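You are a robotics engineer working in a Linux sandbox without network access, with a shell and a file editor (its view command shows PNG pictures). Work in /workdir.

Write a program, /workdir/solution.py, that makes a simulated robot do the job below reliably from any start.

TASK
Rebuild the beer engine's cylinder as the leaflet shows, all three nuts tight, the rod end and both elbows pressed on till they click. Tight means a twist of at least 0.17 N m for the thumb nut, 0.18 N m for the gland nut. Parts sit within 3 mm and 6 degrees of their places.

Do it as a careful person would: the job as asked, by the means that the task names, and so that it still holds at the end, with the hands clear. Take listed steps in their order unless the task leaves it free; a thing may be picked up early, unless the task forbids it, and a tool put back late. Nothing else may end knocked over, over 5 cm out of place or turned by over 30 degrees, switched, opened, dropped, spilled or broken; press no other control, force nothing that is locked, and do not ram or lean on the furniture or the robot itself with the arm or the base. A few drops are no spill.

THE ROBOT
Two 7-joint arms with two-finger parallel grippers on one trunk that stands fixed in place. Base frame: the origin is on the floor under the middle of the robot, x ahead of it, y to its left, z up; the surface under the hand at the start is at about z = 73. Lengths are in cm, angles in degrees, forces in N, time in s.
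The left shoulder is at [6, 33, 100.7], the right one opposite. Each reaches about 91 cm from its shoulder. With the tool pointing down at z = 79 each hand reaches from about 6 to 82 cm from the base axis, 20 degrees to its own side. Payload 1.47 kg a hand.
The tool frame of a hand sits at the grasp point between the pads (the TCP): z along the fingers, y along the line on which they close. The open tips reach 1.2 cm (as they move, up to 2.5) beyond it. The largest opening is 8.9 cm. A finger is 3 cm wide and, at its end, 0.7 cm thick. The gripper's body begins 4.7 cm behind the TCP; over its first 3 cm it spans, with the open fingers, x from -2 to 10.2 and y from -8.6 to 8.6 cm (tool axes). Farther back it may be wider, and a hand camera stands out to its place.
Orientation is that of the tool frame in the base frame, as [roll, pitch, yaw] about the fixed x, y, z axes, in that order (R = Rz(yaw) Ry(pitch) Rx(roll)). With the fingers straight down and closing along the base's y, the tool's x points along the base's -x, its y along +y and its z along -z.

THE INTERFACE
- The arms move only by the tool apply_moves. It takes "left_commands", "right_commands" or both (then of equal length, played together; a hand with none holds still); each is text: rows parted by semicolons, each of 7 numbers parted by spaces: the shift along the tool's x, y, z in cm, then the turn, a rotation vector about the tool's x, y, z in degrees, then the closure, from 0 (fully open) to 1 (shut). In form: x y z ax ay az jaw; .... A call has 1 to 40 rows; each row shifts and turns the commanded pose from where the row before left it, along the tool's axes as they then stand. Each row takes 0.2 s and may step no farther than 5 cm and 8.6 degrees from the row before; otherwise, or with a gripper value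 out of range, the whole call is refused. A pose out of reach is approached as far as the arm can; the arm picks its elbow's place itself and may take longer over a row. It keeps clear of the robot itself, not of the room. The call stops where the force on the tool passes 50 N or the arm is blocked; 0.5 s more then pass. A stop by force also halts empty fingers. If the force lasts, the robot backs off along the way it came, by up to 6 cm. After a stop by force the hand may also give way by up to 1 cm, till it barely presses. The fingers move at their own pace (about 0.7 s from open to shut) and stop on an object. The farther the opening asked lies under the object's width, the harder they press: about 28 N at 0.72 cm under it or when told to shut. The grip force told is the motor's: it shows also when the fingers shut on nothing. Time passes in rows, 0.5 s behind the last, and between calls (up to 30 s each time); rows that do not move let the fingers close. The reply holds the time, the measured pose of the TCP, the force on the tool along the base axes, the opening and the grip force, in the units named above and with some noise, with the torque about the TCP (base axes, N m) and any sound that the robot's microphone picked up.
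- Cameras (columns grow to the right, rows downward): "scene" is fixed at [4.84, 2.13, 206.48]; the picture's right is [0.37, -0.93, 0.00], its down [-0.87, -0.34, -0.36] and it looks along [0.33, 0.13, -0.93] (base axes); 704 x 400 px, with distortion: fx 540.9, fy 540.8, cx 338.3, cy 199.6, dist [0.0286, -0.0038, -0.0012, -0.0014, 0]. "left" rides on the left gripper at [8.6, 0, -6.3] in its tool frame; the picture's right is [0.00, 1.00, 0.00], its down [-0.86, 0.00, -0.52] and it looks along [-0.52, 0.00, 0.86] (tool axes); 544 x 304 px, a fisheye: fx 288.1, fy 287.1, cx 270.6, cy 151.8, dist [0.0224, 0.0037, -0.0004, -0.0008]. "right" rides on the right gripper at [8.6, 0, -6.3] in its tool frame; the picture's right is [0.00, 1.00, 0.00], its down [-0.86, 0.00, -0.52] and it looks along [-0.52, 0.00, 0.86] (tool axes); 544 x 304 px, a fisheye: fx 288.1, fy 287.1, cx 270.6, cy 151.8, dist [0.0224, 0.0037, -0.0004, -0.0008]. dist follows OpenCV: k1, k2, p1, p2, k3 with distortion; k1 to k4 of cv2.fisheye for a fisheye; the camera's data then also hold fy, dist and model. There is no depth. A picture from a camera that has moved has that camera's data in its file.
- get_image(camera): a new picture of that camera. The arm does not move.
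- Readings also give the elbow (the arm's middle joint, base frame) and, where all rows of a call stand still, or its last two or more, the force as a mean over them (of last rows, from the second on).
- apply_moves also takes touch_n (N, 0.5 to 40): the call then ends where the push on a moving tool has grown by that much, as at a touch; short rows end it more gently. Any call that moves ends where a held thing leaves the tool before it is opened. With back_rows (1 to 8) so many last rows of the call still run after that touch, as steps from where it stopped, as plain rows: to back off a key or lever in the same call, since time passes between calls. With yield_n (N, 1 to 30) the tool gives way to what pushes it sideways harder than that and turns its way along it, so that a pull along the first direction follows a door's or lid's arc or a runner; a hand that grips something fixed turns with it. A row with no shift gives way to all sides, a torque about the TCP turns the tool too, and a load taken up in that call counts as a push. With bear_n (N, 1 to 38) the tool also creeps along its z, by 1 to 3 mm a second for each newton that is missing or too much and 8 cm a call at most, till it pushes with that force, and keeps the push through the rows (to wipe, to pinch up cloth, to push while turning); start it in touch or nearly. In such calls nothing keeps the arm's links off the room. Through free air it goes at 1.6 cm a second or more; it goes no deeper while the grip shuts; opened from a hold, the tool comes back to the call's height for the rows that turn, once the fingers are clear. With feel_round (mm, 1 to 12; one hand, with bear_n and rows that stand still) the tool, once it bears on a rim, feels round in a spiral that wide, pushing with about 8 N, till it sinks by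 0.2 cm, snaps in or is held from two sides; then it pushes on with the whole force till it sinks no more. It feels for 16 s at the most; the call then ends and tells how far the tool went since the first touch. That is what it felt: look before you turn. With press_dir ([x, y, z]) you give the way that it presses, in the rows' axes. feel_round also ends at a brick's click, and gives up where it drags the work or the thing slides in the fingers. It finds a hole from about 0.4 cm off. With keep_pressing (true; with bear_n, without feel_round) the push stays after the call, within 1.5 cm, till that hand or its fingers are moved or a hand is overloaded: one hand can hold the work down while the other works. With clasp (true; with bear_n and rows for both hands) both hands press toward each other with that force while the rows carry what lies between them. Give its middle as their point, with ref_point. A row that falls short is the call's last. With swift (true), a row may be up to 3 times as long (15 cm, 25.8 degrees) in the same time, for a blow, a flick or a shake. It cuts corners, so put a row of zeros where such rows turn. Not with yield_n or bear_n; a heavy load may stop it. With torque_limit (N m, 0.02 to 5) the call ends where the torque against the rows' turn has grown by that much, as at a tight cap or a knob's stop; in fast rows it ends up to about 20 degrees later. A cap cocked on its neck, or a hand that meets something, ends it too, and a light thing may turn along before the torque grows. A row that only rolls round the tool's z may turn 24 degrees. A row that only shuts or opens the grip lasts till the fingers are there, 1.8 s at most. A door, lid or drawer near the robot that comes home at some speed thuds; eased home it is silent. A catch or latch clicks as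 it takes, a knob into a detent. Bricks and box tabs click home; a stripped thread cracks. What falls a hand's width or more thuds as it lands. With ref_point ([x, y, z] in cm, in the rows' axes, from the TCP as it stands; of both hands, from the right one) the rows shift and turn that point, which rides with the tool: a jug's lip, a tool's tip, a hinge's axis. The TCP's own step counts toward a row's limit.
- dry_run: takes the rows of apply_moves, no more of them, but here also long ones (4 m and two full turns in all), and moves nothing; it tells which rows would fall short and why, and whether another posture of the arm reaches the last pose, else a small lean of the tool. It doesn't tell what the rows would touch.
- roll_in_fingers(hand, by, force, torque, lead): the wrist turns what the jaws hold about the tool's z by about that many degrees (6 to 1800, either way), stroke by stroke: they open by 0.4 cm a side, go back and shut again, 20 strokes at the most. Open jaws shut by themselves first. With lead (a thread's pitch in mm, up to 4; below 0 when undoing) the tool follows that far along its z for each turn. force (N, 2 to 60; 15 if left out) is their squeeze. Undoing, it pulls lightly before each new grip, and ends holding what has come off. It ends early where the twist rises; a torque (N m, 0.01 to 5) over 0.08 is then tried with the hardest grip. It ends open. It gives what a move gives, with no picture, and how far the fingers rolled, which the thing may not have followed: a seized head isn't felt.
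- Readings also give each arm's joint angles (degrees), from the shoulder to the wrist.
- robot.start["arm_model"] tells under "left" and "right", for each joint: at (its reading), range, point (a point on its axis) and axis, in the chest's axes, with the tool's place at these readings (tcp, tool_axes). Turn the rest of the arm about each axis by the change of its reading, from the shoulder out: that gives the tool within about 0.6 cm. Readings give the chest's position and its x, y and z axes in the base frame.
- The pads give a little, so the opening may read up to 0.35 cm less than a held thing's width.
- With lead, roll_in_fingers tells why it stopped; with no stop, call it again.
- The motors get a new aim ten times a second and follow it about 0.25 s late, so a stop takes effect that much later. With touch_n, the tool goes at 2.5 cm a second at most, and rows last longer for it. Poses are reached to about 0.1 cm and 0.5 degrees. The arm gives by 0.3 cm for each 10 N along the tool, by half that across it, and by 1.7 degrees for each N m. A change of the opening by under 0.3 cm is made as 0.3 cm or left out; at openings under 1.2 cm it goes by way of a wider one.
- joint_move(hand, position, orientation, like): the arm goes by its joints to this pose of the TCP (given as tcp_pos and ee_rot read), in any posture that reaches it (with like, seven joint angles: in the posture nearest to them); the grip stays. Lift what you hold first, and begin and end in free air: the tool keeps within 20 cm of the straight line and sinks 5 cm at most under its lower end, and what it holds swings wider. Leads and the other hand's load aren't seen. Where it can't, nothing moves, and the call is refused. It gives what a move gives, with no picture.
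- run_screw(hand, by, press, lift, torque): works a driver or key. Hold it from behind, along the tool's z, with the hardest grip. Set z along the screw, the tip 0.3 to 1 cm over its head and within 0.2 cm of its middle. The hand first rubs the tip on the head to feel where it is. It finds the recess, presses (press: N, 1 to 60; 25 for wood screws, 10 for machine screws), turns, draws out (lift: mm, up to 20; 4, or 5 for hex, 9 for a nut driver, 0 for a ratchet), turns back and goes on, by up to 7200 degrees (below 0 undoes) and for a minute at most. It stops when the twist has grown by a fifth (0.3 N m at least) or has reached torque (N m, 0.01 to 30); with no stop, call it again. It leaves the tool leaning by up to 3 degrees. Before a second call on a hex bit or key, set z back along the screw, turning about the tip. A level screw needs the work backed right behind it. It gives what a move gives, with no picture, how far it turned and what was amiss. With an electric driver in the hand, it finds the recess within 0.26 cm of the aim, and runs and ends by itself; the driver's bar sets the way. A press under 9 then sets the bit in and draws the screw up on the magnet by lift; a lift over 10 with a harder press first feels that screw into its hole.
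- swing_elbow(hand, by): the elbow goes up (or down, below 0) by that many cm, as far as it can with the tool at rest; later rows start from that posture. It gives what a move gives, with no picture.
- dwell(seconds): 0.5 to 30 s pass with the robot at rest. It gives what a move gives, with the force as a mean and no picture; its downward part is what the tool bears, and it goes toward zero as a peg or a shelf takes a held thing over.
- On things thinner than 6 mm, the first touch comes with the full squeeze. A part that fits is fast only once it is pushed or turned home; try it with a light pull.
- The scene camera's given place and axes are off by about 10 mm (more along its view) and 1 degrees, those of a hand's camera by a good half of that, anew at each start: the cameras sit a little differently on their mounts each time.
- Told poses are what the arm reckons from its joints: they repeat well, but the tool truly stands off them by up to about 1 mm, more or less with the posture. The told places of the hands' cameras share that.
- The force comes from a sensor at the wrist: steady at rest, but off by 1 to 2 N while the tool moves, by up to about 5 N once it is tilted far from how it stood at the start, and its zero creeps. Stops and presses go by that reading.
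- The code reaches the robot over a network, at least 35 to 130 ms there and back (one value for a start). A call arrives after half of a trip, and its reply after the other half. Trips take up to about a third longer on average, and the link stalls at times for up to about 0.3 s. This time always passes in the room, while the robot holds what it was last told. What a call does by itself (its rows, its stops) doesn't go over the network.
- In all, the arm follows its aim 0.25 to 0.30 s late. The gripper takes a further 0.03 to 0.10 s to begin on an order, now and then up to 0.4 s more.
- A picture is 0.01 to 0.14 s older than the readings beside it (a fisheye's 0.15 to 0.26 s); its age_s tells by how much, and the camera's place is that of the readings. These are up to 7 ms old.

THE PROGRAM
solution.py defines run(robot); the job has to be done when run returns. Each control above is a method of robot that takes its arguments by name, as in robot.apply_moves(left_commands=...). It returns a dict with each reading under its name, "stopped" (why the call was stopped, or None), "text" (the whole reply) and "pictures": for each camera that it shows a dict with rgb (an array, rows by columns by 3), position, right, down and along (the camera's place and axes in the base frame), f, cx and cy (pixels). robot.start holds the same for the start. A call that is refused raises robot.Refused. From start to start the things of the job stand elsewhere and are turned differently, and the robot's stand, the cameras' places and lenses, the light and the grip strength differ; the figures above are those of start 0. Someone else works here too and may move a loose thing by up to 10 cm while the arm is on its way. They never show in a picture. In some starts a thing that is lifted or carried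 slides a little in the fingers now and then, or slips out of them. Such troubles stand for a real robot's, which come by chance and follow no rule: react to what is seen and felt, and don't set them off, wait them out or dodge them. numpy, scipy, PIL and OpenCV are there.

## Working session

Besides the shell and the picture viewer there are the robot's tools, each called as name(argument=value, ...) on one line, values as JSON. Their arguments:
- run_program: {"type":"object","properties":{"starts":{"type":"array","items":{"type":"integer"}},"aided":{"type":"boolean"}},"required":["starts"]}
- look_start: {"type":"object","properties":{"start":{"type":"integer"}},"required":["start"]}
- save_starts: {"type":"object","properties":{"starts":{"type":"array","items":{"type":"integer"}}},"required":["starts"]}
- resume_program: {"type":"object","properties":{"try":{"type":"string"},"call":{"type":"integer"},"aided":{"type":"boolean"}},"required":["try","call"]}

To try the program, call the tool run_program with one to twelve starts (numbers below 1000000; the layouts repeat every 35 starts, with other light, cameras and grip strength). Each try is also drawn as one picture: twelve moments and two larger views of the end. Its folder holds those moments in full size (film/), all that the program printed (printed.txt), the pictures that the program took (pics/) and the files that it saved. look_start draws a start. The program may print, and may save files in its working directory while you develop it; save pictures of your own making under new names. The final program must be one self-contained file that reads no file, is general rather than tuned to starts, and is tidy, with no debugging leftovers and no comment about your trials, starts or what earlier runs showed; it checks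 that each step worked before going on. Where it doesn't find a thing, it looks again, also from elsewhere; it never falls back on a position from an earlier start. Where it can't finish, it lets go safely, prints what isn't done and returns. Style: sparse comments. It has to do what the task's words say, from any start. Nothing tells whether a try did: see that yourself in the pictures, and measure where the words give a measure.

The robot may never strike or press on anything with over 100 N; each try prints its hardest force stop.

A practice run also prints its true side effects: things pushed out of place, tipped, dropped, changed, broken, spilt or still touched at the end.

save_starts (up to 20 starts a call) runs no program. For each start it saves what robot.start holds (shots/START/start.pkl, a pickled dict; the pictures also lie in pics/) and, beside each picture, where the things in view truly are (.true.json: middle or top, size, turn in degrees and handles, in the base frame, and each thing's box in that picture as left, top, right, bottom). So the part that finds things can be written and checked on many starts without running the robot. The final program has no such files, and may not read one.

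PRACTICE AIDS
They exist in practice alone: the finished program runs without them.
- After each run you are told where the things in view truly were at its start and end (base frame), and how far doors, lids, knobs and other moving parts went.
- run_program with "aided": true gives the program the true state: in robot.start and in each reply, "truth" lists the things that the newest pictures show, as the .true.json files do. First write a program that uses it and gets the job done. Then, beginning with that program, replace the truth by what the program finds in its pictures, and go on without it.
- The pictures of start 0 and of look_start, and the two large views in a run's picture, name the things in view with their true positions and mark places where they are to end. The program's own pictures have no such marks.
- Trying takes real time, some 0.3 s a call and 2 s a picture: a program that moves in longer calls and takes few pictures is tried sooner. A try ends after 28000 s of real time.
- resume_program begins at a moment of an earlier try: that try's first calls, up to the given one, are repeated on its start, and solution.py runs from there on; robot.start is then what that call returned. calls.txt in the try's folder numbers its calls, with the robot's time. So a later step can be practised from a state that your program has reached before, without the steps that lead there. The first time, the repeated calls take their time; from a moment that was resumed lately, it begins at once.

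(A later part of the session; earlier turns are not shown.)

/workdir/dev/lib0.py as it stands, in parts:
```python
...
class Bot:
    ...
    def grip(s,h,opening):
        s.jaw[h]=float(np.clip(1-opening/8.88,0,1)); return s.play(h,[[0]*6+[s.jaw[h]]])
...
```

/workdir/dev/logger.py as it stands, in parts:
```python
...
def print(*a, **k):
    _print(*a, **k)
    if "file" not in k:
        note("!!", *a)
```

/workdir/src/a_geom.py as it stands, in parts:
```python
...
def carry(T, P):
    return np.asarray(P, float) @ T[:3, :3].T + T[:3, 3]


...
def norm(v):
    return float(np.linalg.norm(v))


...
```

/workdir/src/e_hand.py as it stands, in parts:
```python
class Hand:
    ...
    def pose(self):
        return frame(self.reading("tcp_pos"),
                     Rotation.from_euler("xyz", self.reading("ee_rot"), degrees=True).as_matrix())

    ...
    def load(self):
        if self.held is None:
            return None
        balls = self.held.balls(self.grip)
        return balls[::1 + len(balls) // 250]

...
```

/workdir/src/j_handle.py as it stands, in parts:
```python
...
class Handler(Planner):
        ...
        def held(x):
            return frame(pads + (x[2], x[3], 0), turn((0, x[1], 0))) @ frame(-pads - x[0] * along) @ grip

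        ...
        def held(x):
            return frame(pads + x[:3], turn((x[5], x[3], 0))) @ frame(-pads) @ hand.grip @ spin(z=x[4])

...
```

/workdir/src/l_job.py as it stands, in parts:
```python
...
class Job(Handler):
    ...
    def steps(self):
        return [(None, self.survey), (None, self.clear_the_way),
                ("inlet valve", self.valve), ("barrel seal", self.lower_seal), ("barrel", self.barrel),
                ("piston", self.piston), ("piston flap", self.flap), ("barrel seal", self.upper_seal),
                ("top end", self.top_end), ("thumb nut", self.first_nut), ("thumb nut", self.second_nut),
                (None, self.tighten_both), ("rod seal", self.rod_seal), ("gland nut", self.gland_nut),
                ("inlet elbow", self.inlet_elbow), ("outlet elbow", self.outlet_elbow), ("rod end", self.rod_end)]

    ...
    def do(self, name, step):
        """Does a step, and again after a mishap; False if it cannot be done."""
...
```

```bash
cd /workdir && cat src/b_shot.py
```

```text
# ---------------------------------------------------------------- pictures

def glare(picture):
    """From 0 for a well exposed picture to 1 for one that is washed out."""
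    return ramp(np.mean(picture["rgb"][..., 1] > 250), 0.12, 0.5)


class Shot:
    """A picture, with the told place of its camera and of the tool that carries it."""

    def __init__(self, picture, mount, tool=None, opening=WIDEST):
        self.rgb = np.ascontiguousarray(picture["rgb"])
        self.smooth = cv2.GaussianBlur(self.rgb.astype(np.float32), (0, 0), 0.6)
        axes = np.stack([picture[k] for k in ("right", "down", "along")], 1)
        u, _, v = np.linalg.svd(axes)
        self.told = frame(picture["position"], u @ v)
        self.mount, self.tool, self.opening, self.glare = mount, tool, opening, glare(picture)
        self.focal = np.array([picture["f"], picture.get("fy", picture["f"])])
        self.centre = np.array([picture["cx"], picture["cy"]])
        self.dist = np.array(picture.get("dist", [0] * 5), float)
        self.fisheye = picture.get("model") == "fisheye"
        self.size = np.array(self.rgb.shape[1::-1])
        self.blind = np.zeros(self.rgb.shape[:2], np.uint8)
        if tool is not None:
            self.mask_fingers()

    def place(self, mount=None):
        m = self.mount if mount is None else mount
        return self.told @ frame(m[:3], turn(m[3:]))

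    def lens(self, Q):
        x, y, z = np.moveaxis(Q, -1, 0)
        k = self.dist
        if self.fisheye:
            r = np.hypot(x, y) + 1e-12
            t = np.arctan2(r, z)
            s = t * (1 + t * t * (k[0] + t * t * (k[1] + t * t * (k[2] + t * t * k[3])))) / r
            s = np.where(t < 1.45, s, 9 / r)
            return self.centre + self.focal * np.stack([x * s, y * s], -1)
        z = np.maximum(z, 0.8 * np.hypot(x, y) + 1e-9)
        x, y = x / z, y / z
        q = x * x + y * y
        s = 1 + q * (k[0] + q * (k[1] + q * k[4]))
        return self.centre + self.focal * np.stack([x * s + 2 * k[2] * x * y + k[3] * (q + 2 * x * x),
                                                    y * s + k[2] * (q + 2 * y * y) + 2 * k[3] * x * y], -1)

    def pixel(self, P):
        return self.lens(carry(inv(self.place()), P))

    def ray(self, uv):
        uv = np.asarray(uv, float)
        K = np.array([[self.focal[0], 0, self.centre[0]], [0, self.focal[1], self.centre[1]], [0, 0, 1]])
        undo = cv2.fisheye.undistortPoints if self.fisheye else cv2.undistortPoints
        n = undo(uv.reshape(-1, 1, 2), K, self.dist).reshape(-1, 2)
        return unit(np.c_[n, np.ones(len(n))] @ self.place()[:3, :3].T).reshape(uv.shape[:-1] + (3,))

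    def at_height(self, uv, z):
        eye, d = self.place()[:3, 3], self.ray(uv)
        return eye + d * (z - eye[2]) / np.minimum(d[..., 2:], -1e-3)

    def mask_fingers(self):
        self.blind[:] = 0
        for corners in finger_hulls(self.opening):
            t = np.linspace(0, 1, 5)[:, None, None, None]
            dense = (corners[:, None] * t + corners[None] * (1 - t)).reshape(-1, 3)
            uv = self.pixel(carry(self.tool, dense))
            cv2.fillConvexPoly(self.blind, cv2.convexHull(np.round(uv).astype(np.int32)), 1)
        grow = 5 if self.mount.any() else 45
        self.blind = cv2.dilate(self.blind, np.ones((grow, grow), np.uint8))

    def mask_sheet(self, pose, low, high):
        """Leaves out what an upright rectangle (in the yz plane of pose) covers."""
        Y, Z = np.meshgrid(np.linspace(low[0], high[0], 16), np.linspace(low[1], high[1], 12))
        uv = self.pixel(carry(pose, np.stack([0 * Y, Y, Z], -1)))
        for quad in np.stack([uv[:-1, :-1], uv[1:, :-1], uv[1:, 1:], uv[:-1, 1:]], 2).reshape(-1, 4, 2):
            if np.ptp(quad, axis=0).max() < 200:
                cv2.fillConvexPoly(self.blind, np.round(quad).astype(np.int32), 1)

    def sees(self, uv, border=2):
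        inside = ((uv >= border) & (uv <= self.size - 1 - border)).all(-1)
        u, v = np.moveaxis(np.clip(np.round(uv), 0, self.size - 1).astype(int), -1, 0)
        return inside & (self.blind[v, u] == 0)


def sample(image, uv):
    flat = uv.reshape(len(uv), -1, 2).astype(np.float32)
    out = cv2.remap(image, flat[..., 0], flat[..., 1], cv2.INTER_LINEAR, borderMode=cv2.BORDER_REPLICATE)
    return out.reshape(uv.shape[:-1] + image.shape[2:])


def tip_reach(opening):
    """How far the finger tips stand beyond the TCP."""
    return math.sqrt(5.5 ** 2 - (opening / 2 - 0.9) ** 2) - 2.99


def finger_hulls(opening):
    tip, half = tip_reach(opening), opening / 2
    pad = [(x, half + y, tip - z) for x in (-1.6, 1.6) for y, z in ((0, 0), (0.75, 0), (0, 4.0), (1.35, 4.0))]
    link = [(x, half + y, tip - z) for x in (-1.6, 1.6) for y, z in ((0.2, 3.6), (1.8, 3.6), (-1, 7), (3.6, 6.5))]
    return [np.array(h) * (1, side, 1) for h in (pad, link) for side in (-1, 1)]


# ---------------------------------------------------------------- fitting models to edges

class Sight:
    """A body in a shot. relative(x) gives the body's pose in the camera's axes for parameters x."""

    def __init__(self, shot, solids, relative, screens=(), clear=False, masked=True):
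        self.shot, self.image, self.solids, self.relative = shot, shot.smooth, solids, relative
        self.screens, self.clear, self.masked = screens, clear, masked

    def outline(self, x):
        shot, T = self.shot, self.relative(x)
        eye = inv(T)[:3, 3]
        step = max(0.08, 3.0 * norm(eye) / shot.focal[0])
        parts = [s.edges(eye, step) for s in self.solids]
        P, tangent = np.vstack([p for p, _ in parts]), np.vstack([t for _, t in parts])
        uv = shot.lens(carry(T, P))
        keep = shot.sees(uv, 3) if self.masked else ((uv > 3) & (uv < shot.size - 4)).all(1)
        P, tangent, uv = P[keep], tangent[keep], uv[keep]
        keep = np.ones(len(P), bool)
        if len(P) and not self.clear:
            keep &= ~hidden(self.solids, P, eye)
        keep[keep] = ~screened(self.screens, carry(shot.place() @ T, P[keep]), shot.place()[:3, 3])
        self.P, tangent, self.uv = P[keep], tangent[keep], uv[keep]
        self.along = unit(shot.lens(carry(T, self.P + 0.01 * tangent)) - self.uv)
        self.normal = self.along[:, ::-1] * (1, -1)

    def profiles(self, reach):
        """The strength of the colour step at half-pixel offsets across each outline point."""
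        offsets = np.arange(-reach - 1, reach + 1.01, 0.5)
        line = self.uv[:, None] + offsets[:, None] * self.normal[:, None]
        colour = sum(sample(self.image, line + k * self.along[:, None]) for k in (-1, 0, 1)) / 3
        step = np.linalg.norm(colour[:, 2:] - colour[:, :-2], axis=2)
        return offsets[1:-1], step, step / (colour[:, 1:-1].mean(2) + 40)

    def match(self, x, reach):
        self.outline(x)
        if not len(self.P):
            self.target, self.weight = self.uv, np.zeros(0)
            return
        offsets, step, contrast = self.profiles(reach)
        a, b, c = step[:, :-2], step[:, 1:-1], step[:, 2:]
        offsets, contrast = offsets[1:-1], contrast[:, 1:-1]
        merit = ((b >= a) & (b > c)) * np.sqrt(contrast) * np.exp(-0.6 * (offsets / reach) ** 2)
        i, j = np.arange(len(b)), merit.argmax(1)
        a, b, c = a[i, j], b[i, j], c[i, j]
        offset = offsets[j] + 0.25 * np.clip((c - a) / (2 * b - a - c + 1e-6), -1, 1)
        self.target = self.uv + offset[:, None] * self.normal
        self.weight = (merit[i, j] > 0) * np.clip((contrast[i, j] - 0.025) / 0.08, 0, 1)

    def misses(self, x):
        return ((self.shot.lens(carry(self.relative(x), self.P)) - self.target) * self.normal).sum(1)


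class Fit:
    """Gauss-Newton on the edges of several sights, with a Gaussian prior of the given spread."""

    def __init__(self, sights, start, spread, reaches=(5, 4, 3, 2, 2, 1.5), centre=None, matched=False):
        x, spread = np.array(start, float), np.array(spread, float)
        centre = x.copy() if centre is None else np.array(centre, float)
        free = np.flatnonzero(spread > 0)
        stiff = 1 / spread[free] ** 2
        for reach in reaches:
            for s in () if matched else sights:
                s.match(x, reach)
            weight = np.concatenate([s.weight for s in sights])
            miss = np.concatenate([s.misses(x) for s in sights])
            J = np.stack([np.concatenate([s.misses(x + 1e-3 * np.eye(len(x))[k]) for s in sights]) - miss
                          for k in free], 1) * 1e3
            d = np.zeros(len(free))
            for scale in (0.6, 0.4, 0.3, 0.3):
                w = 0.5 * weight / (1 + ((miss + J @ d) / (scale * reach)) ** 2) ** 2
                H = (J.T * w) @ J + np.diag(stiff)
                d = -np.linalg.solve(H, (J.T * w) @ miss + stiff * (x - centre)[free])
            x[free] += d
        self.x, self.count = x, len(miss)
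        self.error = np.zeros(len(x))
        self.error[free] = np.sqrt(np.diag(np.linalg.inv(H)))
        self.shares = [float(np.mean(s.weight * (abs(s.misses(x)) < 0.9))) if len(s.weight) else 0.0 for s in sights]
        self.share = float(np.mean(weight * (abs(miss + J @ d) < 0.9))) if len(miss) else 0.0
```

```bash
cd /workdir && cat > dev/replay.py <<'EOF'
import sys,pickle,glob,os,copy
ver,k=sys.argv[1],sys.argv[2]
exec(compile(''.join(open(f).read() for f in sorted(glob.glob(f'/workdir/dev/keep/{ver}/[a-y]_*.py'))),'<src>','exec'),globals())
log=sum((pickle.load(open(f,'rb')) for f in sorted(glob.glob(f'/workdir/runs/{k}/log*.pkl'))),[])
class Done(BaseException): pass
class Replay:
    class Refused(Exception): pass
    def __init__(s): s.start=log[0][2]; s.i=0; s.truth=None
    def __getattr__(s,name):
        def call(**kw):
            s.i+=1
            if s.i>=len(log) or log[s.i][0]!=name: raise Done(f'diverged at {s.i} of {len(log)}')
            r=log[s.i][2]
            if isinstance(r,str): raise s.Refused(r)
            if r.get('truth'): s.truth=r['truth']
            return r
        return call
R=Replay(); data=[]
def true_c(hand,tool):
    c=carry(tool@hand.grip,hand.held.middle)
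    ts=[t for t in R.truth if t['name'].endswith(hand.held.name)]
    return min(ts,key=lambda t:norm(np.array(t['centre'])-c),default=None)
old=Handler.look_at_hold
def new(self,hand,shot):
    s=copy.copy(shot); s.smooth=None
    d=dict(k=k,call=R.i,name=hand.held.name,shot=s,before=hand.grip.copy(),opening=hand.opening,true=true_c(hand,shot.tool),closed=hand.closed,looks=hand.looks,
           screens=[(i,t.pose.copy()) for i,t in enumerate(self.things) if t.pose is not None],loose=[t.loose for t in self.things],pitch=hand.way.pitch,hand=hand.name,base=hand.base.copy())
    old(self,hand,shot); d['after']=hand.grip.copy(); hand.looks+=1; data.append(d)
Handler.look_at_hold=new
oc=Handler.close_on
def nc(self,hand,*a):
    r=oc(self,hand,*a)
    if r: hand.closed=(hand.pose.copy(),true_c(hand,hand.pose),hand.grip.copy()); hand.looks=0
    return r
Handler.close_on=nc
try:
    job=Job(R)
    for n,s in job.steps():
        if not job.do(n,s): break
except Done as e: print(e)
for d in data: d['shot']=d['shot'].__dict__
pickle.dump(data,open(f'/tmp/hold_{k}.pkl','wb')); print(k,len(data),R.i,len(log))
EOF
ls dev/keep/v34 | head -3; rm -f /tmp/flap.pkl
(ls runs | grep ^034 | OMP_NUM_THREADS=1 OPENBLAS_NUM_THREADS=1 xargs -P2 -n1 python3 dev/replay.py v34 > /tmp/replay.out 2>&1 &) ; cat src/g_cell.py
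```

```text
a_geom.py
b_shot.py
c_models.py


# ---------------------------------------------------------------- the workplace

def bottom_end_near(shot, pose):
    """The best fit of the bottom end in one shot, within some cm of the pose."""
    best = None
    for x, y in sorted(product((0, -2, 2, -4, 4), repeat=2), key=norm)[:21]:
        fit = level_fit([shot], BOTTOM_END, shift(x, y) @ pose, (2, 2, 0.5, 3), (12, 10, 8, 6, 4, 3, 2, 1.5))
        best = fit if best is None or fit.share > best.share else best
        if best.share > 0.55 or best.count < 60:
            break
    return best


def calibrate(shots, pose):
    """Fits the mount of a hand's camera together with the bottom end's pose as that hand finds it."""
    def posed(x):
        return nudged(pose, np.r_[x[6:9], 0, 0, x[9]])

    mount = shots[0].mount
    x, told = np.r_[mount, 0, 0, 0, 0], np.zeros(10)
    spread = [0.6, 0.6, 1, 0.6, 0.6, 0.6, 2, 2, 0.04, 3]
    sights = [Sight(s, BOTTOM_END, lambda x, s=s: inv(s.place(x[:6])) @ posed(x)) for s in shots]
    for s in sights:
        alone = bottom_end_near(s.shot, pose)
        s.outline(x)
        s.target = s.shot.pixel(carry(alone.pose, s.P))
        s.weight = np.full(len(s.P), float(alone.share > 0.36 and alone.count > 120))
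    x = Fit(sights, x, spread, (6, 4), told, matched=True).x
    sights += [Sight(s, BLOCK, lambda x, s=s: inv(s.place(x[:6])) @ posed(x) @ shift(BLOCK_X)) for s in shots]
    x = Fit(sights, x, spread, (5, 4, 3, 2), told).x
    sights += [Sight(s, FINGER_EDGES, lambda x, s=s: inv(s.place(x[:6])) @ s.tool, clear=True, masked=False)
               for s in shots]
    fit = Fit(sights, x, spread, (5, 4, 3, 2, 2, 1.5, 1.5), told)
    mount[:] = fit.x[:6]
    for s in shots:
        s.mask_fingers()
    fit.pose = posed(fit.x)
    return fit


class Cell:
    def __init__(self, robot):
        self.robot, self.reply = robot, robot.start
        chest = frame(self.reply["chest position"], np.array(self.reply["chest axes"], float).T)
        self.hands = [Hand(self, name, robot.start["arm_model"][name], chest) for name in HANDS]
        self.workers, self.clicks, self.latest = [], 0, None
        self.chance = np.random.default_rng(0)
        self.floor = BENCH + 24
        self.plan = self.top = None
        self.base, self.block = Thing("bottom end", BOTTOM_END), Thing("block", BLOCK)
        self.leaflet, self.tower = Thing("leaflet", LEAFLET, gap=1.0), Thing("finished cylinder", TOWER)
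        self.parts = [Thing(name) for name in LOOKS for _ in range(1 + (name in ("barrel seal", "thumb nut")))]
        self.things = [self.base, self.block, self.leaflet] + self.parts + [self.tower]

    def call(self, name, **arguments):
        reply = getattr(self.robot, name)(**arguments)
        if "left_tcp_pos" in reply:
            self.reply = reply
        heard = reply["text"].partition("heard:")[2].partition("\n")[0]
        self.clicks += "click" in heard or "snap" in heard
        return reply

    def balls(self, skip=()):
        if self.base.pose is None:
            return np.zeros((0, 4))
        furniture = np.c_[carry(self.base.pose, FURNITURE[:, :3]), FURNITURE[:, 3]]
        return np.vstack([t.balls() for t in self.things if t.pose is not None and t not in skip] + [furniture])

    def from_wall(self, P):
        return np.full(len(P), WALL) if self.base.pose is None else WALL - carry(inv(self.base.pose), P)[:, 0]

    def headroom(self):
        """The height of the TCP that clears the tall parts while they are loose, wherever they stand."""
        return BENCH + max([p.skin[:, 2].max() + 4 for p in self.parts if p.loose and p.pose is not None] + [0])

    def overview(self):
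        return Shot(self.call("get_image", camera="scene")["pictures"]["scene"], np.zeros(6))

    def find_bottom_end(self):
        pictures = self.robot.start["pictures"]
        shots = [Shot(pictures["scene"], np.zeros(6))] + [Shot(pictures[h.name], h.mount, h.pose) for h in self.hands]
        for hand, shot in zip(self.hands, shots[1:]):
            hand.glare = shot.glare
        fit = spot_bottom_end(shots)
        if fit.share < 0.5:
            for hand in self.hands:
                hand.park()
            fit = spot_bottom_end([self.overview()] + [hand.shoot() for hand in self.hands])
        if fit.share < 0.4:
            raise Trouble("the bottom end is not to be seen")
        self.base.pose = frame((*fit.pose[:2, 3], BENCH), fit.pose[:3, :3])

    def look_down(self, hand, target, yaw, pitch=0):
        """A picture of the target from above the tallest things, taken as nearly as asked."""
        yaw = heading(target - hand.chain.shoulder) + hand.side * yaw
        yaws = yaw + np.arange(-45, 46, 15)
        views = hand.viewpoints(target, (30, 33, 36, 40, 44), yaws, np.arange(-10, 51, 10))
        views = [v for v in views if v[1][2, 3] > BENCH + 28]
        views.sort(key=lambda v: v[0][0] / 3 + abs(v[0][1] - yaw) / 12 + abs(v[0][2] - pitch) / 10 - 2 * v[2])
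        for _, pose, _ in views[:3]:
            if hand.plan(pose) is not None:
                with suppress(Trouble):
                    hand.travel(pose)
                return [hand.shoot()]
        return []

    def survey(self):
        self.find_bottom_end()
        self.workers = [h for h in self.hands if apart(frame(h.chain.shoulder), self.base.pose) < 80]
        shots = []
        for hand in self.workers:
            hand.other.park()
            mine = []
            for yaw, pitch in ((45, 0), (90, 20), (135, 0), (180, 20), (225, 10), (270, 20)):
                mine += self.look_down(hand, self.base.pose[:3, 3] + 4 * UP, yaw, pitch)
            for x, y, yaw in ((-14, -18, 180), (10, -18, 90), (10, 28, 90), (-14, 28, 180), (-12, 24, 45), (-12, -16, 45)):
                target = carry(self.base.pose, (x, y, 0))
                if self.nearest(target) is hand:
                    mine += self.look_down(hand, target, yaw, 15)
            fit = len(mine) > 2 and calibrate(mine, self.base.pose)
            if not fit or fit.share < 0.38:
                raise Trouble(f"the {hand.name} hand gets no good view of the bottom end")
            hand.glare = np.mean([s.glare for s in mine])
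            hand.base = self.base.pose = fit.pose
            shots += mine
        self.leaflet.pose = spot_leaflet(shots, self.base.pose).pose
        self.block.pose = level_fit(shots, BLOCK, self.base.pose @ shift(BLOCK_X), (0.5, 0.5, 0.02, 1)).pose
        self.plan = Plan(self.base.pose, (-36, 34), (-42, 58), 0.2)
        self.top = bench_top(shots, self.plan)
        self.identify(self.parts, shots)

    def nearest(self, target):
        return min(self.workers, key=lambda h: max(norm(h.chain.shoulder[:2] - target[:2]), 100 * h.glare))

    def identify(self, parts, shots, near=None, fallen=False):
        """Finds the parts in the shots; those that do not show are left without a pose."""
        allowed = cv2.dilate(self.top, np.ones((11, 11), np.uint8))
        if near is not None:
            allowed = allowed * (np.linalg.norm(self.plan.P[..., :2] - near[:2], axis=-1) < 18)
        for part in parts:
            part.pose = None
        self.plan.drape([self.base, self.block] + [p for p in self.parts if not p.loose] if fallen else [])
        for part in parts:
            for s in shots:
                s.mask_fingers()
                if part.name != "barrel":
                    s.mask_sheet(self.leaflet.pose, (-21.6, -0.3), (21.6, 30.5))
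            others = [t for t in self.things if t is not part and t is not self.leaflet]
            fits = [sighting(shots, self.plan, allowed, part, others, tumbled) for tumbled in {False, fallen}]
            if fallen and part.name == "piston":
                fits.append(propped_piston(shots, self.plan, allowed, part, others))
            fit = max(filter(None, fits), key=lambda f: f.merit, default=None)
            part.lost = fit is None or fit.merit < part.faint * (1.1 if near is None else 1.4)
            if not part.lost:
                part.pose = fit.pose
        tall = [p for p in self.parts if p.pose is None and p.name in LONG]
        self.floor = BENCH + (24 if tall else 5 if any(p.pose is None for p in self.parts) else 0)

    def seek(self, parts):
        """Looks for parts round where they were, then all over the bench."""
        if not parts:
            return
        wide = [carry(self.base.pose, (x, y, 0)) for y in (-20, 8, 36) for x in (-14, 12)]
        last = parts[0].centre if len(parts) == 1 and parts[0].pose is not None else None
        shots, aside = [], self.chance.uniform(-30, 30)
        for near, targets, yaws in ((last, [last], (60, 150, 240)), (None, wide, (110, 220))):
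            if not parts or targets[0] is None:
                continue
            self.floor = max(self.floor, BENCH + 24 * any(p.name in LONG for p in parts))
            for target in targets:
                hand = self.nearest(target)
                hand.other.park()
                for yaw in yaws:
                    shots += self.look_down(hand, np.r_[target[:2], BENCH], yaw + aside, 15)
            if shots:
                self.identify(parts, shots, near, fallen=True)
                parts = [p for p in parts if p.lost]
        if parts:
            raise Trouble("not found: " + ", ".join(p.name for p in parts))
```

```bash
cd /workdir && cat src/f_find.py
```

```text
# ---------------------------------------------------------------- finding things

def tones(shot):
    """Red over green, blue over green and brightness, as logarithms and relative to the bench."""
    if not hasattr(shot, "tones"):
        L = np.log(shot.smooth + 12)
        u, v, g = L[..., 0] - L[..., 1], L[..., 2] - L[..., 1], L[..., 1]
        bench = (u < 0.04) & (u > -0.3) & (v < -0.17) & (v > -0.55) & (g > 3.8)
        if bench.sum() < 500:
            bench = np.ones_like(bench)
        for _ in range(2):
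            middle = [np.median(a[bench]) for a in (u, v, g)]
            bench = (abs(u - middle[0]) < 0.08) & (abs(v - middle[1]) < 0.12) & (g > 3.8) | (bench & (bench.sum() < 500))
        shot.tones = np.dstack([u - middle[0], v - middle[1], g - middle[2]]).astype(np.float32)
    return shot.tones


def glassy(shot):
    """The picture with its faint bluish tinges brought out."""
    u, v, g = np.moveaxis(tones(shot), -1, 0)
    image = np.dstack([500 * v, 300 * (v - u), 220 * g])
    return np.maximum(image + 100 - cv2.GaussianBlur(image, (0, 0), 8), 0)


def foreign(t):
    """Near 1 where the tones are not the bench's, lit or shaded."""
    u, v, g = np.moveaxis(t, -1, 0)
    shade = ramp(-g, 0.1, 1.0)
    return np.max([ramp(u - 0.1 * shade, 0.05, 0.13), ramp(v - 0.1 * shade, 0.09, 0.2), ramp(-v, 0.2, 0.35)], axis=0)


def tint(t, colour):
    """Near 1 where the tones are those of the colour."""
    u, v, g = np.moveaxis(t, -1, 0)
    plain = ramp(u + v, 0.08, 0.2) * ramp(-abs(u - 0.1), -0.2, -0.12) * ramp(-v, -0.45, -0.33)
    return {
        "purple": lambda: ramp(u, 0.08, 0.25) * ramp(v, 0.22, 0.42),
        "blue": lambda: ramp(v - u, 0.2, 0.6) * ramp(-u, -0.08, 0.03),
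        "red": lambda: ramp(u, 0.2, 0.55) * ramp(v + 0.18 * u, -0.08, 0.04) * ramp(-v, -0.35, -0.2),
        "orange": lambda: ramp(u, 0.12, 0.3) * ramp(-v - 0.1 * u, -0.14, 0.08) * ramp(u + v, -0.1, 0.05),
        "yellow": lambda: ramp(-v, 0.1, 0.35) * ramp(-v - u, -0.05, 0.1),
        "brass": lambda: np.maximum(tint(t, "yellow"), 0.8 * tint(t, "white")),
        "white": lambda: plain * ramp(g, -0.45, -0.05),
        "black": lambda: plain * ramp(-g, 0, 0.4),
        "steel": lambda: plain,
        "glass": lambda: ramp(v - u, 0, 0.1) * ramp(-v, -0.35, -0.2) * ramp(-g, -0.15, 0.05),
        "bench": lambda: ramp(-u, -0.1, -0.05) * ramp(-abs(v), -0.2, -0.1) * ramp(g, -1.6, -1.2),
    }[colour]()


LOOKS = {
    "top end": ("white", 1.3), "piston": ("white", 2.2), "inlet elbow": ("blue", 0.9), "outlet elbow": ("red", 0.9),
    "rod seal": ("purple", 0.8), "piston flap": ("orange", 0.7), "barrel seal": ("black", 0.5),
    "thumb nut": ("black", 1.3), "gland nut": ("brass", 1.8), "inlet valve": ("yellow", 1.7),
    "rod end": ("steel", 0.9), "barrel": ("glass", 4),
}


class Plan:
    """A level grid of places, in the axes of the given frame."""

    def __init__(self, origin, xs, ys, cell):
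        self.origin, self.cell = origin, cell
        X, Y = np.meshgrid(np.arange(*xs, cell), np.arange(*ys, cell), indexing="ij")
        self.P = carry(origin, np.stack([X, Y, 0 * X], -1))

    def view(self, shot, image, height):
        uv = shot.pixel(self.P + height * UP)
        return sample(image, uv), shot.sees(uv).astype(np.float32)

    def blend(self, shots, colour, height, farthest=70):
        """How much of the colour the shots agree on at that height, and where they see anything."""
        total, weights = 0, 0
        for s in shots:
            values, seen = self.view(s, colour(tones(s)) if callable(colour) else tint(tones(s), colour), height)
            far = np.linalg.norm(self.P - s.place()[:3, 3], axis=-1)
            weight = seen * (far < farthest) * (30 / np.maximum(far, 25) / (1 + 3 * s.glare ** 2)) ** 3
            total, weights = total + values * weight, weights + weight
        return (total / (weights + 1e-6)).astype(np.float32), (weights > 0).astype(np.float32)

    def drape(self, things):
        """Lifts the places onto the level faces of the things."""
        self.P[..., 2] = BENCH
        for thing in things:
            P = carry(inv(thing.pose), self.P)
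            for box in (s for s in thing.solids if isinstance(s, Box)):
                over = ((P[..., :2] > box.low[:2]) & (P[..., :2] < box.high[:2])).all(-1)
                self.P[over, 2] = np.maximum(self.P[over, 2], thing.pose[2, 3] + box.high[2])

    def patch(self, reach):
        ticks = np.arange(-int(reach / self.cell), int(reach / self.cell) + 1) * self.cell
        return np.meshgrid(ticks, ticks, indexing="ij")


def mean_under(values, seen, mask):
    mask = (mask / mask.sum()).astype(np.float32)
    cover = cv2.filter2D(seen, -1, mask, borderType=cv2.BORDER_CONSTANT)
    return cv2.filter2D(values * seen, -1, mask, borderType=cv2.BORDER_CONSTANT) / np.maximum(cover, 1e-3), cover


def peaks(score, count, spacing):
    score, found = score.copy(), []
    for _ in range(count):
        i, j = np.unravel_index(score.argmax(), score.shape)
        found.append((float(score[i, j]), i, j))
        score[max(i - spacing, 0):i + spacing + 1, max(j - spacing, 0):j + spacing + 1] = -9
    return found


def level_fit(shots, solids, pose, spread=(2, 2, 0.05, 5), reaches=(5, 4, 3, 2, 2, 1.5), **how):
    """Fits place and yaw of a body that keeps its tilt."""
    def posed(x):
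        return nudged(pose, np.r_[x[:3], 0, 0, x[3]])

    sights = [Sight(s, solids, lambda x, back=inv(s.place()): back @ posed(x), **how) for s in shots]
    fit = Fit(sights, np.zeros(4), spread, reaches)
    fit.pose = posed(fit.x)
    return fit


def spot_bottom_end(shots):
    """Rough pose of the bottom end: its plate and the wooden block before it stand out from the bench."""
    plan = Plan(shift(z=BENCH), (10, 110), (-90, 90), 0.6)
    views = [plan.view(s, foreign(tones(s)), 1.5) for s in shots]
    seen = sum(w for _, w in views)
    values = sum(v * w for v, w in views) / np.maximum(seen, 1)
    seen = np.minimum(seen, 1)
    X, Y = plan.patch(28)
    guesses = []
    for yaw in range(-90, 91, 6):
        x, y, _ = np.moveaxis(carry(spin(z=-yaw), np.stack([X, Y, 0 * X], -1)), -1, 0)
        plate = np.maximum(abs(x + 1.2) - 7.5, abs(y) - 7.9)
        block = np.maximum(abs(x + 20) - 2.25, abs(y) - 8)
        terms = [(1, plate < -0.6), (-1, (plate > 1.2) & (plate < 3.5)), (0.6, block < -0.4), (-0.6, (block > 1) & (block < 3))]
        score = 0
        for weight, mask in terms:
            mean, cover = mean_under(values, seen, mask)
            score = score + weight * (0.5 + (mean - 0.5) * ramp(cover, 0.1, 0.6))
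        top, i, j = peaks(score, 1, 1)[0]
        guesses.append((top, frame(plan.P[i, j]) @ spin(z=yaw)))
    guesses.sort(key=lambda g: -g[0])
    fits = [level_fit([s], BOTTOM_END, pose, (2, 2, 0.5, 5), (9, 8, 7, 6, 5, 4, 3, 2, 2, 1.5))
            for _, pose in guesses[:3] for s in shots]
    return max(fits, key=lambda f: f.share * min(f.count, 300))


def spot_leaflet(shots, base):
    """The leaflet is the wide white sheet that stands behind the bottom end."""
    plan = Plan(base, (0, 55), (-60, 50), 0.6)
    values, seen = plan.blend(shots, "white", 0.3, 90)
    X, Y = plan.patch(30)
    guesses = []
    for yaw in range(-30, 31, 3):
        x, y, _ = np.moveaxis(carry(spin(z=-yaw), np.stack([X, Y, 0 * X], -1)), -1, 0)
        sheet = (x > 0.3) & (x < 3) & (abs(y) < 21)
        before = (x > -3) & (x < -0.6) & (abs(y) < 21)
        beside = (abs(x) < 2.5) & (abs(y) > 23.5) & (abs(y) < 28)
        white, cover = mean_under(values, seen, sheet)
        score = white * cover - mean_under(values, seen, before)[0] - 0.5 * mean_under(values, seen, beside)[0]
        top, i, j = peaks(score, 1, 1)[0]
        guesses.append((top, frame(plan.P[i, j], base[:3, :3]) @ spin(z=yaw) @ spin(y=LEAFLET_LEAN)))
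    return level_fit(shots, LEAFLET, max(guesses, key=lambda g: g[0])[1], (2, 2, 0.05, 3), (14, 10, 8, 6, 4, 3, 2))


TUMBLES = {"inlet valve": (65, 110.5, 180), "barrel": (90,), "piston": (94.7,), "thumb nut": (90, 180),
           "rod seal": (90,), "gland nut": (90, 180), "rod end": (0,), "inlet elbow": (-90,), "outlet elbow": (-90,)}


def rests(thing, step=15, tumbled=False):
    """The ways in which a part lies on the bench as a rule, or after a fall."""
    if tumbled:
        turns = [spin(y=tilt) @ spin(z=180) for tilt in TUMBLES.get(thing.name, ())]
    elif thing.name.endswith("elbow"):
        turns = [spin(y=90) @ spin(z=side * 102) for side in (1, -1)]
    elif thing.name == "rod end":
        turns = [spin(y=97) @ spin(z=180)]
    else:
        turns = [np.eye(4)]
    poses = []
    for T in turns:
        balls, middle = thing.balls(T), carry(T, thing.core.mean(0) if tumbled else thing.middle)
        T = shift(-middle[0], -middle[1], -(balls[:, 2] - balls[:, 3]).min()) @ T
        poses += [spin(z=yaw) @ T for yaw in range(0, 360, 360 if thing.round and abs(T[2, 2]) > 0.9 else step)]
    return poses


def free_fit(shots, thing, pose, spread=(0.3, 0.1, 3, 10), reaches=(4, 3, 2, 2, 1.5), screens=()):
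    """Fits a part's pose; spread is that of its place, height, tilt and heading."""
    middle = carry(pose, thing.middle)

    def posed(x):
        return frame(middle + x[:3], turn(x[3:])) @ frame(-middle) @ pose

    sights = [thing.sight(s, lambda x, back=inv(s.place()): back @ posed(x), screens) for s in shots]
    place, height, tilt, head = spread
    upright = thing.round and abs(pose[2, 2]) > 0.9
    fit = Fit(sights, np.zeros(6), (place, place, height, tilt, tilt, 0 if upright else head), reaches)
    fit.pose = posed(fit.x)
    return fit


def best_views(shots, P, count):
    """The nearest shots that show the points."""
    shots = [s for s in shots if s.sees(s.pixel(P)).mean() > 0.85]
    return sorted(shots, key=lambda s: norm(s.place()[:3, 3] - P.mean(0)) * (1 + s.glare ** 2))[:count]


def colour_match(shots, thing, pose):
    P = carry(pose, thing.core)
    shares = []
    for s in shots:
        uv = s.pixel(P)
        uv = uv[s.sees(uv)]
        if len(uv):
            shares.append(tint(sample(tones(s), uv[:, None]), LOOKS[thing.name][0]).mean())
    return float(np.mean(shares)) if shares else 0.0


def judged_fit(shots, thing, pose, spread, **how):
    fit = free_fit(shots, thing, pose, spread, **how)
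    fit.merit = fit.share * math.sqrt(0.1 + colour_match(shots, thing, fit.pose))
    return fit


def spout_ways(shots, part, pose):
    """Turns of an elbow about its stem, round the one in which its spout covers the most of its colour."""
    yaws = np.arange(-180, 180, 2)
    spout = np.array([(-x, y, 2.5) for x in (1.2, 1.5, 1.8, 2.1) for y in (-0.35, -0.18, 0, 0.18, 0.35)])
    P = np.vstack([carry(spin(z=yaw), spout) for yaw in yaws])
    score = -abs(yaws) / 900 - (carry(pose, P)[:, 2].reshape(len(yaws), -1).mean(1) < BENCH + 0.2)
    for s in shots:
        uv, eye = s.pixel(carry(pose, P)), carry(inv(pose), s.place()[:3, 3])
        free = s.sees(uv) & ~hidden(part.solids[:1], P, eye) & ~hidden(part.solids[:1], P, 2 * P - eye)
        colour = tint(sample(tones(s), uv[:, None])[:, 0], LOOKS[part.name][0])
        score = score + np.where(free, colour, 0.4).reshape(len(yaws), -1).mean(1) / len(shots)
    return [pose @ spin(z=yaws[score.argmax()] + more) for more in (0, -8, 8, -16, 16, -24, 24)]


def resting_fit(shots, thing, pose, screens, **how):
    """Fits a loose part; a pose in which it rests on the bench is preferred to one in which it leans on something."""
    def gaps(T):
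        P, r = np.hsplit(thing.balls(T), [3])
        beside = [(depth_in(solids, carry(inv(at), P)) - r[:, 0]).min() for solids, at in screens]
        return (P[:, 2:] - r).min() - BENCH, min(beside, default=9)

    def tried(T, spread, doubt):
        fit = judged_fit(shots, thing, T, spread, screens=screens, **how)
        under, beside = gaps(fit.pose)
        fit.worth = fit.merit - doubt + 2 * min(under + 0.1, 0) + 0.8 * np.clip(beside + 0.15, -0.15, 0)
        fit.pose = above(fit.pose, max(-under, 0))
        return fit

    pose, upright = thing.variants(pose)[0], abs(pose[2, 2]) > 0.9
    fits = [tried(pose, (0.4, 0.1, 4, 6), 0.07)]
    for T in spout_ways(shots, thing, fits[0].pose)[:5] if thing.name.endswith("elbow") else ():
        rolled = between(T[:3, 0], fits[0].pose[:3, 0]) > 15 and tried(T, (0.4, 0.1, 6, 6), 0.07)
        if rolled and rolled.worth > fits[0].worth + 0.03:
            fits, pose = [rolled], rolled.pose
    centre = carry(pose, thing.middle)
    for rest in rests(thing, 360) + rests(thing, 360, True):
        up, rise = pose[:3, :3] @ rest[2, :3], BENCH + carry(rest, thing.middle)[2] - centre[2]
        if between(up, UP) < 14 and rise > -0.35:
            level = frame(centre + rise * UP, swing(up, UP)) @ frame(-centre) @ pose
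            fits.append(tried(level, (0.4, 0.03, 0.2 if upright else 1, 5), 0))
    for way in range(0, 360, 60) if gaps(fits[0].pose)[1] < 0.3 and not upright and thing.middle[2] < 2 else ():
        T = frame(centre, turn(turn((0, 0, way))[:, 0] * 14)) @ frame(-centre) @ fits[0].pose
        T = above(T, -min(gaps(T)[0], 0.3))
        T = next((above(T, z) for z in np.arange(0, 0.9, 0.1) if gaps(above(T, z))[1] > -0.1), T)
        fits.append(tried(T, (0.4, 0.05, 4, 6), 0.07))
    return max(fits, key=lambda f: f.worth)


def tumbled_fit(shots, thing, pose):
    """Tries a small part in every attitude near its place, for one that leans on something or has fallen over."""
    chance = np.random.default_rng(1)
    maps = [np.maximum(tint(tones(s), LOOKS[thing.name][0]), 0.6 * s.blind).astype(np.float32) for s in shots]
    middle = thing.core.mean(0)
    skin = thing.skin[::1 + len(thing.skin) // 70, :3] - middle
    R = Rotation.random(1500, random_state=1).as_matrix()
    p = carry(pose, middle) + chance.normal(0, 0.15, (1500, 3))
    for spread in (14, 9, 5, 0):
        P = p[:, None] + 0.94 * skin @ R.transpose(0, 2, 1)
        score = np.mean([sample(m, s.pixel(P)).mean(1) for s, m in zip(shots, maps)], 0)
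        order = np.argsort(0.2 * np.maximum(BENCH - P[..., 2].min(1), 0) - score)
        keep = []
        for k in order[:400]:
            axes = [2] if thing.round else [0, 2]
            if len(keep) < 30 and all(abs(R[k][:, axes] - R[n][:, axes]).max() > 0.3 for n in keep):
                keep.append(k)
        best = [frame(p[k], R[k]) @ frame(-middle) for k in keep[:6]]
        wobble = chance.normal(0, 1, (len(keep), 30, 6)) * spread * (np.arange(30) > 0)[:, None]
        R = Rotation.from_rotvec(wobble[..., :3].reshape(-1, 3), degrees=True).as_matrix() @ np.repeat(R[keep], 30, 0)
        p = np.repeat(p[keep], 30, 0) + 0.015 * wobble[..., 3:].reshape(-1, 3)
    return max((judged_fit(shots, thing, T, (0.3, 0.3, 12, 12)) for T in best), key=lambda f: f.merit)


def glass_map(shots, plan):
    """High where the barrel stands: it tinges what lies behind it blue, and its upper rim most of all."""
    def ridges(t):
        blue = np.ascontiguousarray(t[..., 1])
        return ramp(cv2.morphologyEx(blue, cv2.MORPH_TOPHAT, np.ones((11, 11), np.uint8)), 0.015, 0.08)

    r = np.hypot(*plan.patch(4.5))
    terms = [(2, ridges, 11.3, (r > 2.1) & (r < 2.65), (r > 2.9) & (r < 3.6))]
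    terms += [(1, lambda t: tint(t, "glass"), height, r < 2.4, (r > 3.3) & (r < 4.4)) for height in (1.5, 6)]
    score = 0
    for weight, response, height, inside, around in terms:
        values, seen = plan.blend(shots, response, height)
        mean, cover = mean_under(values, seen, inside)
        score = score + weight * (mean - mean_under(values, seen, around)[0]) * (cover > 0.6)
    return score / 3


def screens_at(place, things):
    """Those of the things that may hide what lies at the place."""
    return [(t.solids, t.pose) for t in things if t.pose is not None and t.name not in ("barrel", "leaflet")
            and norm((t.centre - place)[:2]) < 12]


def overlap(thing, pose, others):
    """How much of the part would lie inside the others."""
    P = carry(pose, thing.core)
    inside = np.zeros(len(P), bool)
    for other in others:
        if other.pose is not None and norm(other.centre - P.mean(0)) < 22:
            inside |= depth_in(other.solids, carry(inv(other.pose), P)) < 0.25
    return inside.mean()


def likeness(shots, plan, thing, poses, tumbled):
    """For each of the rests, how well the part's colour fills its outline at each place of the plan."""
    colour, height = LOOKS[thing.name]
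    if colour == "glass" and not tumbled:
        return [glass_map(shots, plan)]
    colour, blends, scores = "steel" if tumbled and thing.name == "piston" else colour, {}, []
    X, Y = plan.patch(max(4.5, np.hypot(*thing.balls(poses[0])[:, :2].T).max() + 1.5))
    for T in poses:
        if tumbled:
            height = round(carry(T, thing.core)[:, 2].mean() + 0.2, 1)
        if height not in blends:
            blends[height] = plan.blend(shots, colour, height)
        levels = np.arange(0.3, 2 * height, 0.5) if tumbled else [height - 0.15]
        depth = np.min([depth_in(thing.solids, carry(inv(T), np.stack([X, Y, 0 * X + z], -1))) for z in levels], 0)
        inside, cover = mean_under(*blends[height], depth < 0)
        around, _ = mean_under(*blends[height], (depth > 0.35) & (depth < 1.0))
        scores.append((inside - around) * (cover > 0.6))
    return scores


def sighting(shots, plan, allowed, thing, others, tumbled=False):
    """The best fit of a part anywhere on the plan: first by its colour and outline, then by its edges."""
    small = thing.skin[:, 2].max() < 4
    poses = rests(thing, 15 if small or not tumbled else 5, tumbled)
    if not poses:
        return None
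    scores, fits, spots = np.array(likeness(shots, plan, thing, poses, tumbled)) * allowed, [], []
    spread = (0.4, 0.25, 7, 12) if small else (0.5, 0.03, 0.3, 6)
    for top, i, j in peaks(scores.max(0), 25, int(1.5 / plan.cell)):
        if top < 0.06 or len(spots) > 4 or (spots and top < 0.55 * spots[0]):
            break
        i0, j0 = max(i - 3, 0), max(j - 3, 0)
        near = scores[:, i0:i + 4, j0:j + 4]
        for rank, k in enumerate(np.argsort(-near.max((1, 2)))[:12 if tumbled else 4]):
            di, dj = np.unravel_index(near[k].argmax(), near[k].shape)
            pose = frame(plan.P[i0 + di, j0 + dj], plan.origin[:3, :3]) @ poses[k]
            views = best_views(shots, carry(pose, thing.core) * (1, 1, 0) + (plan.P[i, j, 2] + LOOKS[thing.name][1]) * UP, 5)
            if not views or overlap(thing, pose, others) > 0.45:
                break
            fit = judged_fit(views, thing, pose, spread, reaches=(5, 4, 3, 2, 2, 1.5))
            if overlap(thing, fit.pose, others) < 0.45:
                fits.append((fit, views))
                spots += [top] * (rank == 0)
        if fits and max(f.share for f, _ in fits) > 0.72:
            break
    if not fits:
        return None
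    fit, views = max(fits, key=lambda f: f[0].merit)
    if (small or thing.name == "top end") and fit.share < 0.62:
        other = tumbled_fit(views, thing, fit.pose)
        fit = other if other.merit > fit.merit + 0.04 else fit
    fit.pose = resting_fit(views, thing, fit.pose, screens_at(carry(fit.pose, thing.middle), others)).pose
    return fit


def propped_piston(shots, plan, allowed, thing, others):
    """Finds a fallen piston at any slope: first its white head, then the rod as a streak that leads away from it."""
    r = np.hypot(*plan.patch(4.5))
    values, seen = plan.blend(shots, "white", 2.3)
    inside, cover = mean_under(values, seen, r < 1.7)
    score = (inside - mean_under(values, seen, (r > 2.9) & (r < 4))[0]) * (cover > 0.6) * allowed
    turns = np.array([spin(z=yaw) @ spin(y=tilt) for yaw in range(0, 360, 2) for tilt in range(20, 106, 4)])
    axes, fits = turns[:, None, :3, 2], []
    for head in (plan.P[i, j] + 2.1 * UP for top, i, j in peaks(score, 6, 12) if top > 0.1):
        P, streak = head + np.arange(4, 19.5, 1.5)[:, None] * axes, np.zeros(len(turns))
        views = best_views(shots, head[None], 4)
        for s in views:
            across = unit(np.cross(axes, P - s.place()[:3, 3]))
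            a, b, c, d = (np.log(sample(s.smooth, s.pixel(P + k * across)) + 20) for k in (-0.9, -0.3, 0.3, 0.9))
            step = np.minimum(np.linalg.norm(a - b, axis=-1), np.linalg.norm(d - c, axis=-1))
            streak += (ramp(step, 0.05, 0.3) * s.sees(s.pixel(P)) * (P[..., 2] > BENCH)).mean(1)
        poses = [frame(head) @ turns[k] @ shift(z=-1.3) for k in np.argsort(-streak)[:60]]
        poses = [T for T in poses if views and overlap(thing, T, others) < 0.3]
        fits += [judged_fit(views, thing, T, (0.5, 0.3, 4, 4), reaches=(6, 5, 4, 3, 2, 2, 1.5)) for T in poses[:12:2]]
    return max(fits, key=lambda f: f.merit, default=None)


def bench_top(shots, plan):
    """Which places of the plan lie on the bench."""
    values, seen = plan.blend(shots, "bench", 0, 90)
    green = cv2.morphologyEx((values > 0.6).astype(np.uint8), cv2.MORPH_OPEN, np.ones((15, 15), np.uint8))
    _, labels, stats, _ = cv2.connectedComponentsWithStats(green)
    hull = cv2.convexHull(cv2.findNonZero((labels == 1 + stats[1:, cv2.CC_STAT_AREA].argmax()).astype(np.uint8)))
    return cv2.fillConvexPoly(np.zeros_like(green), hull, 1)
```

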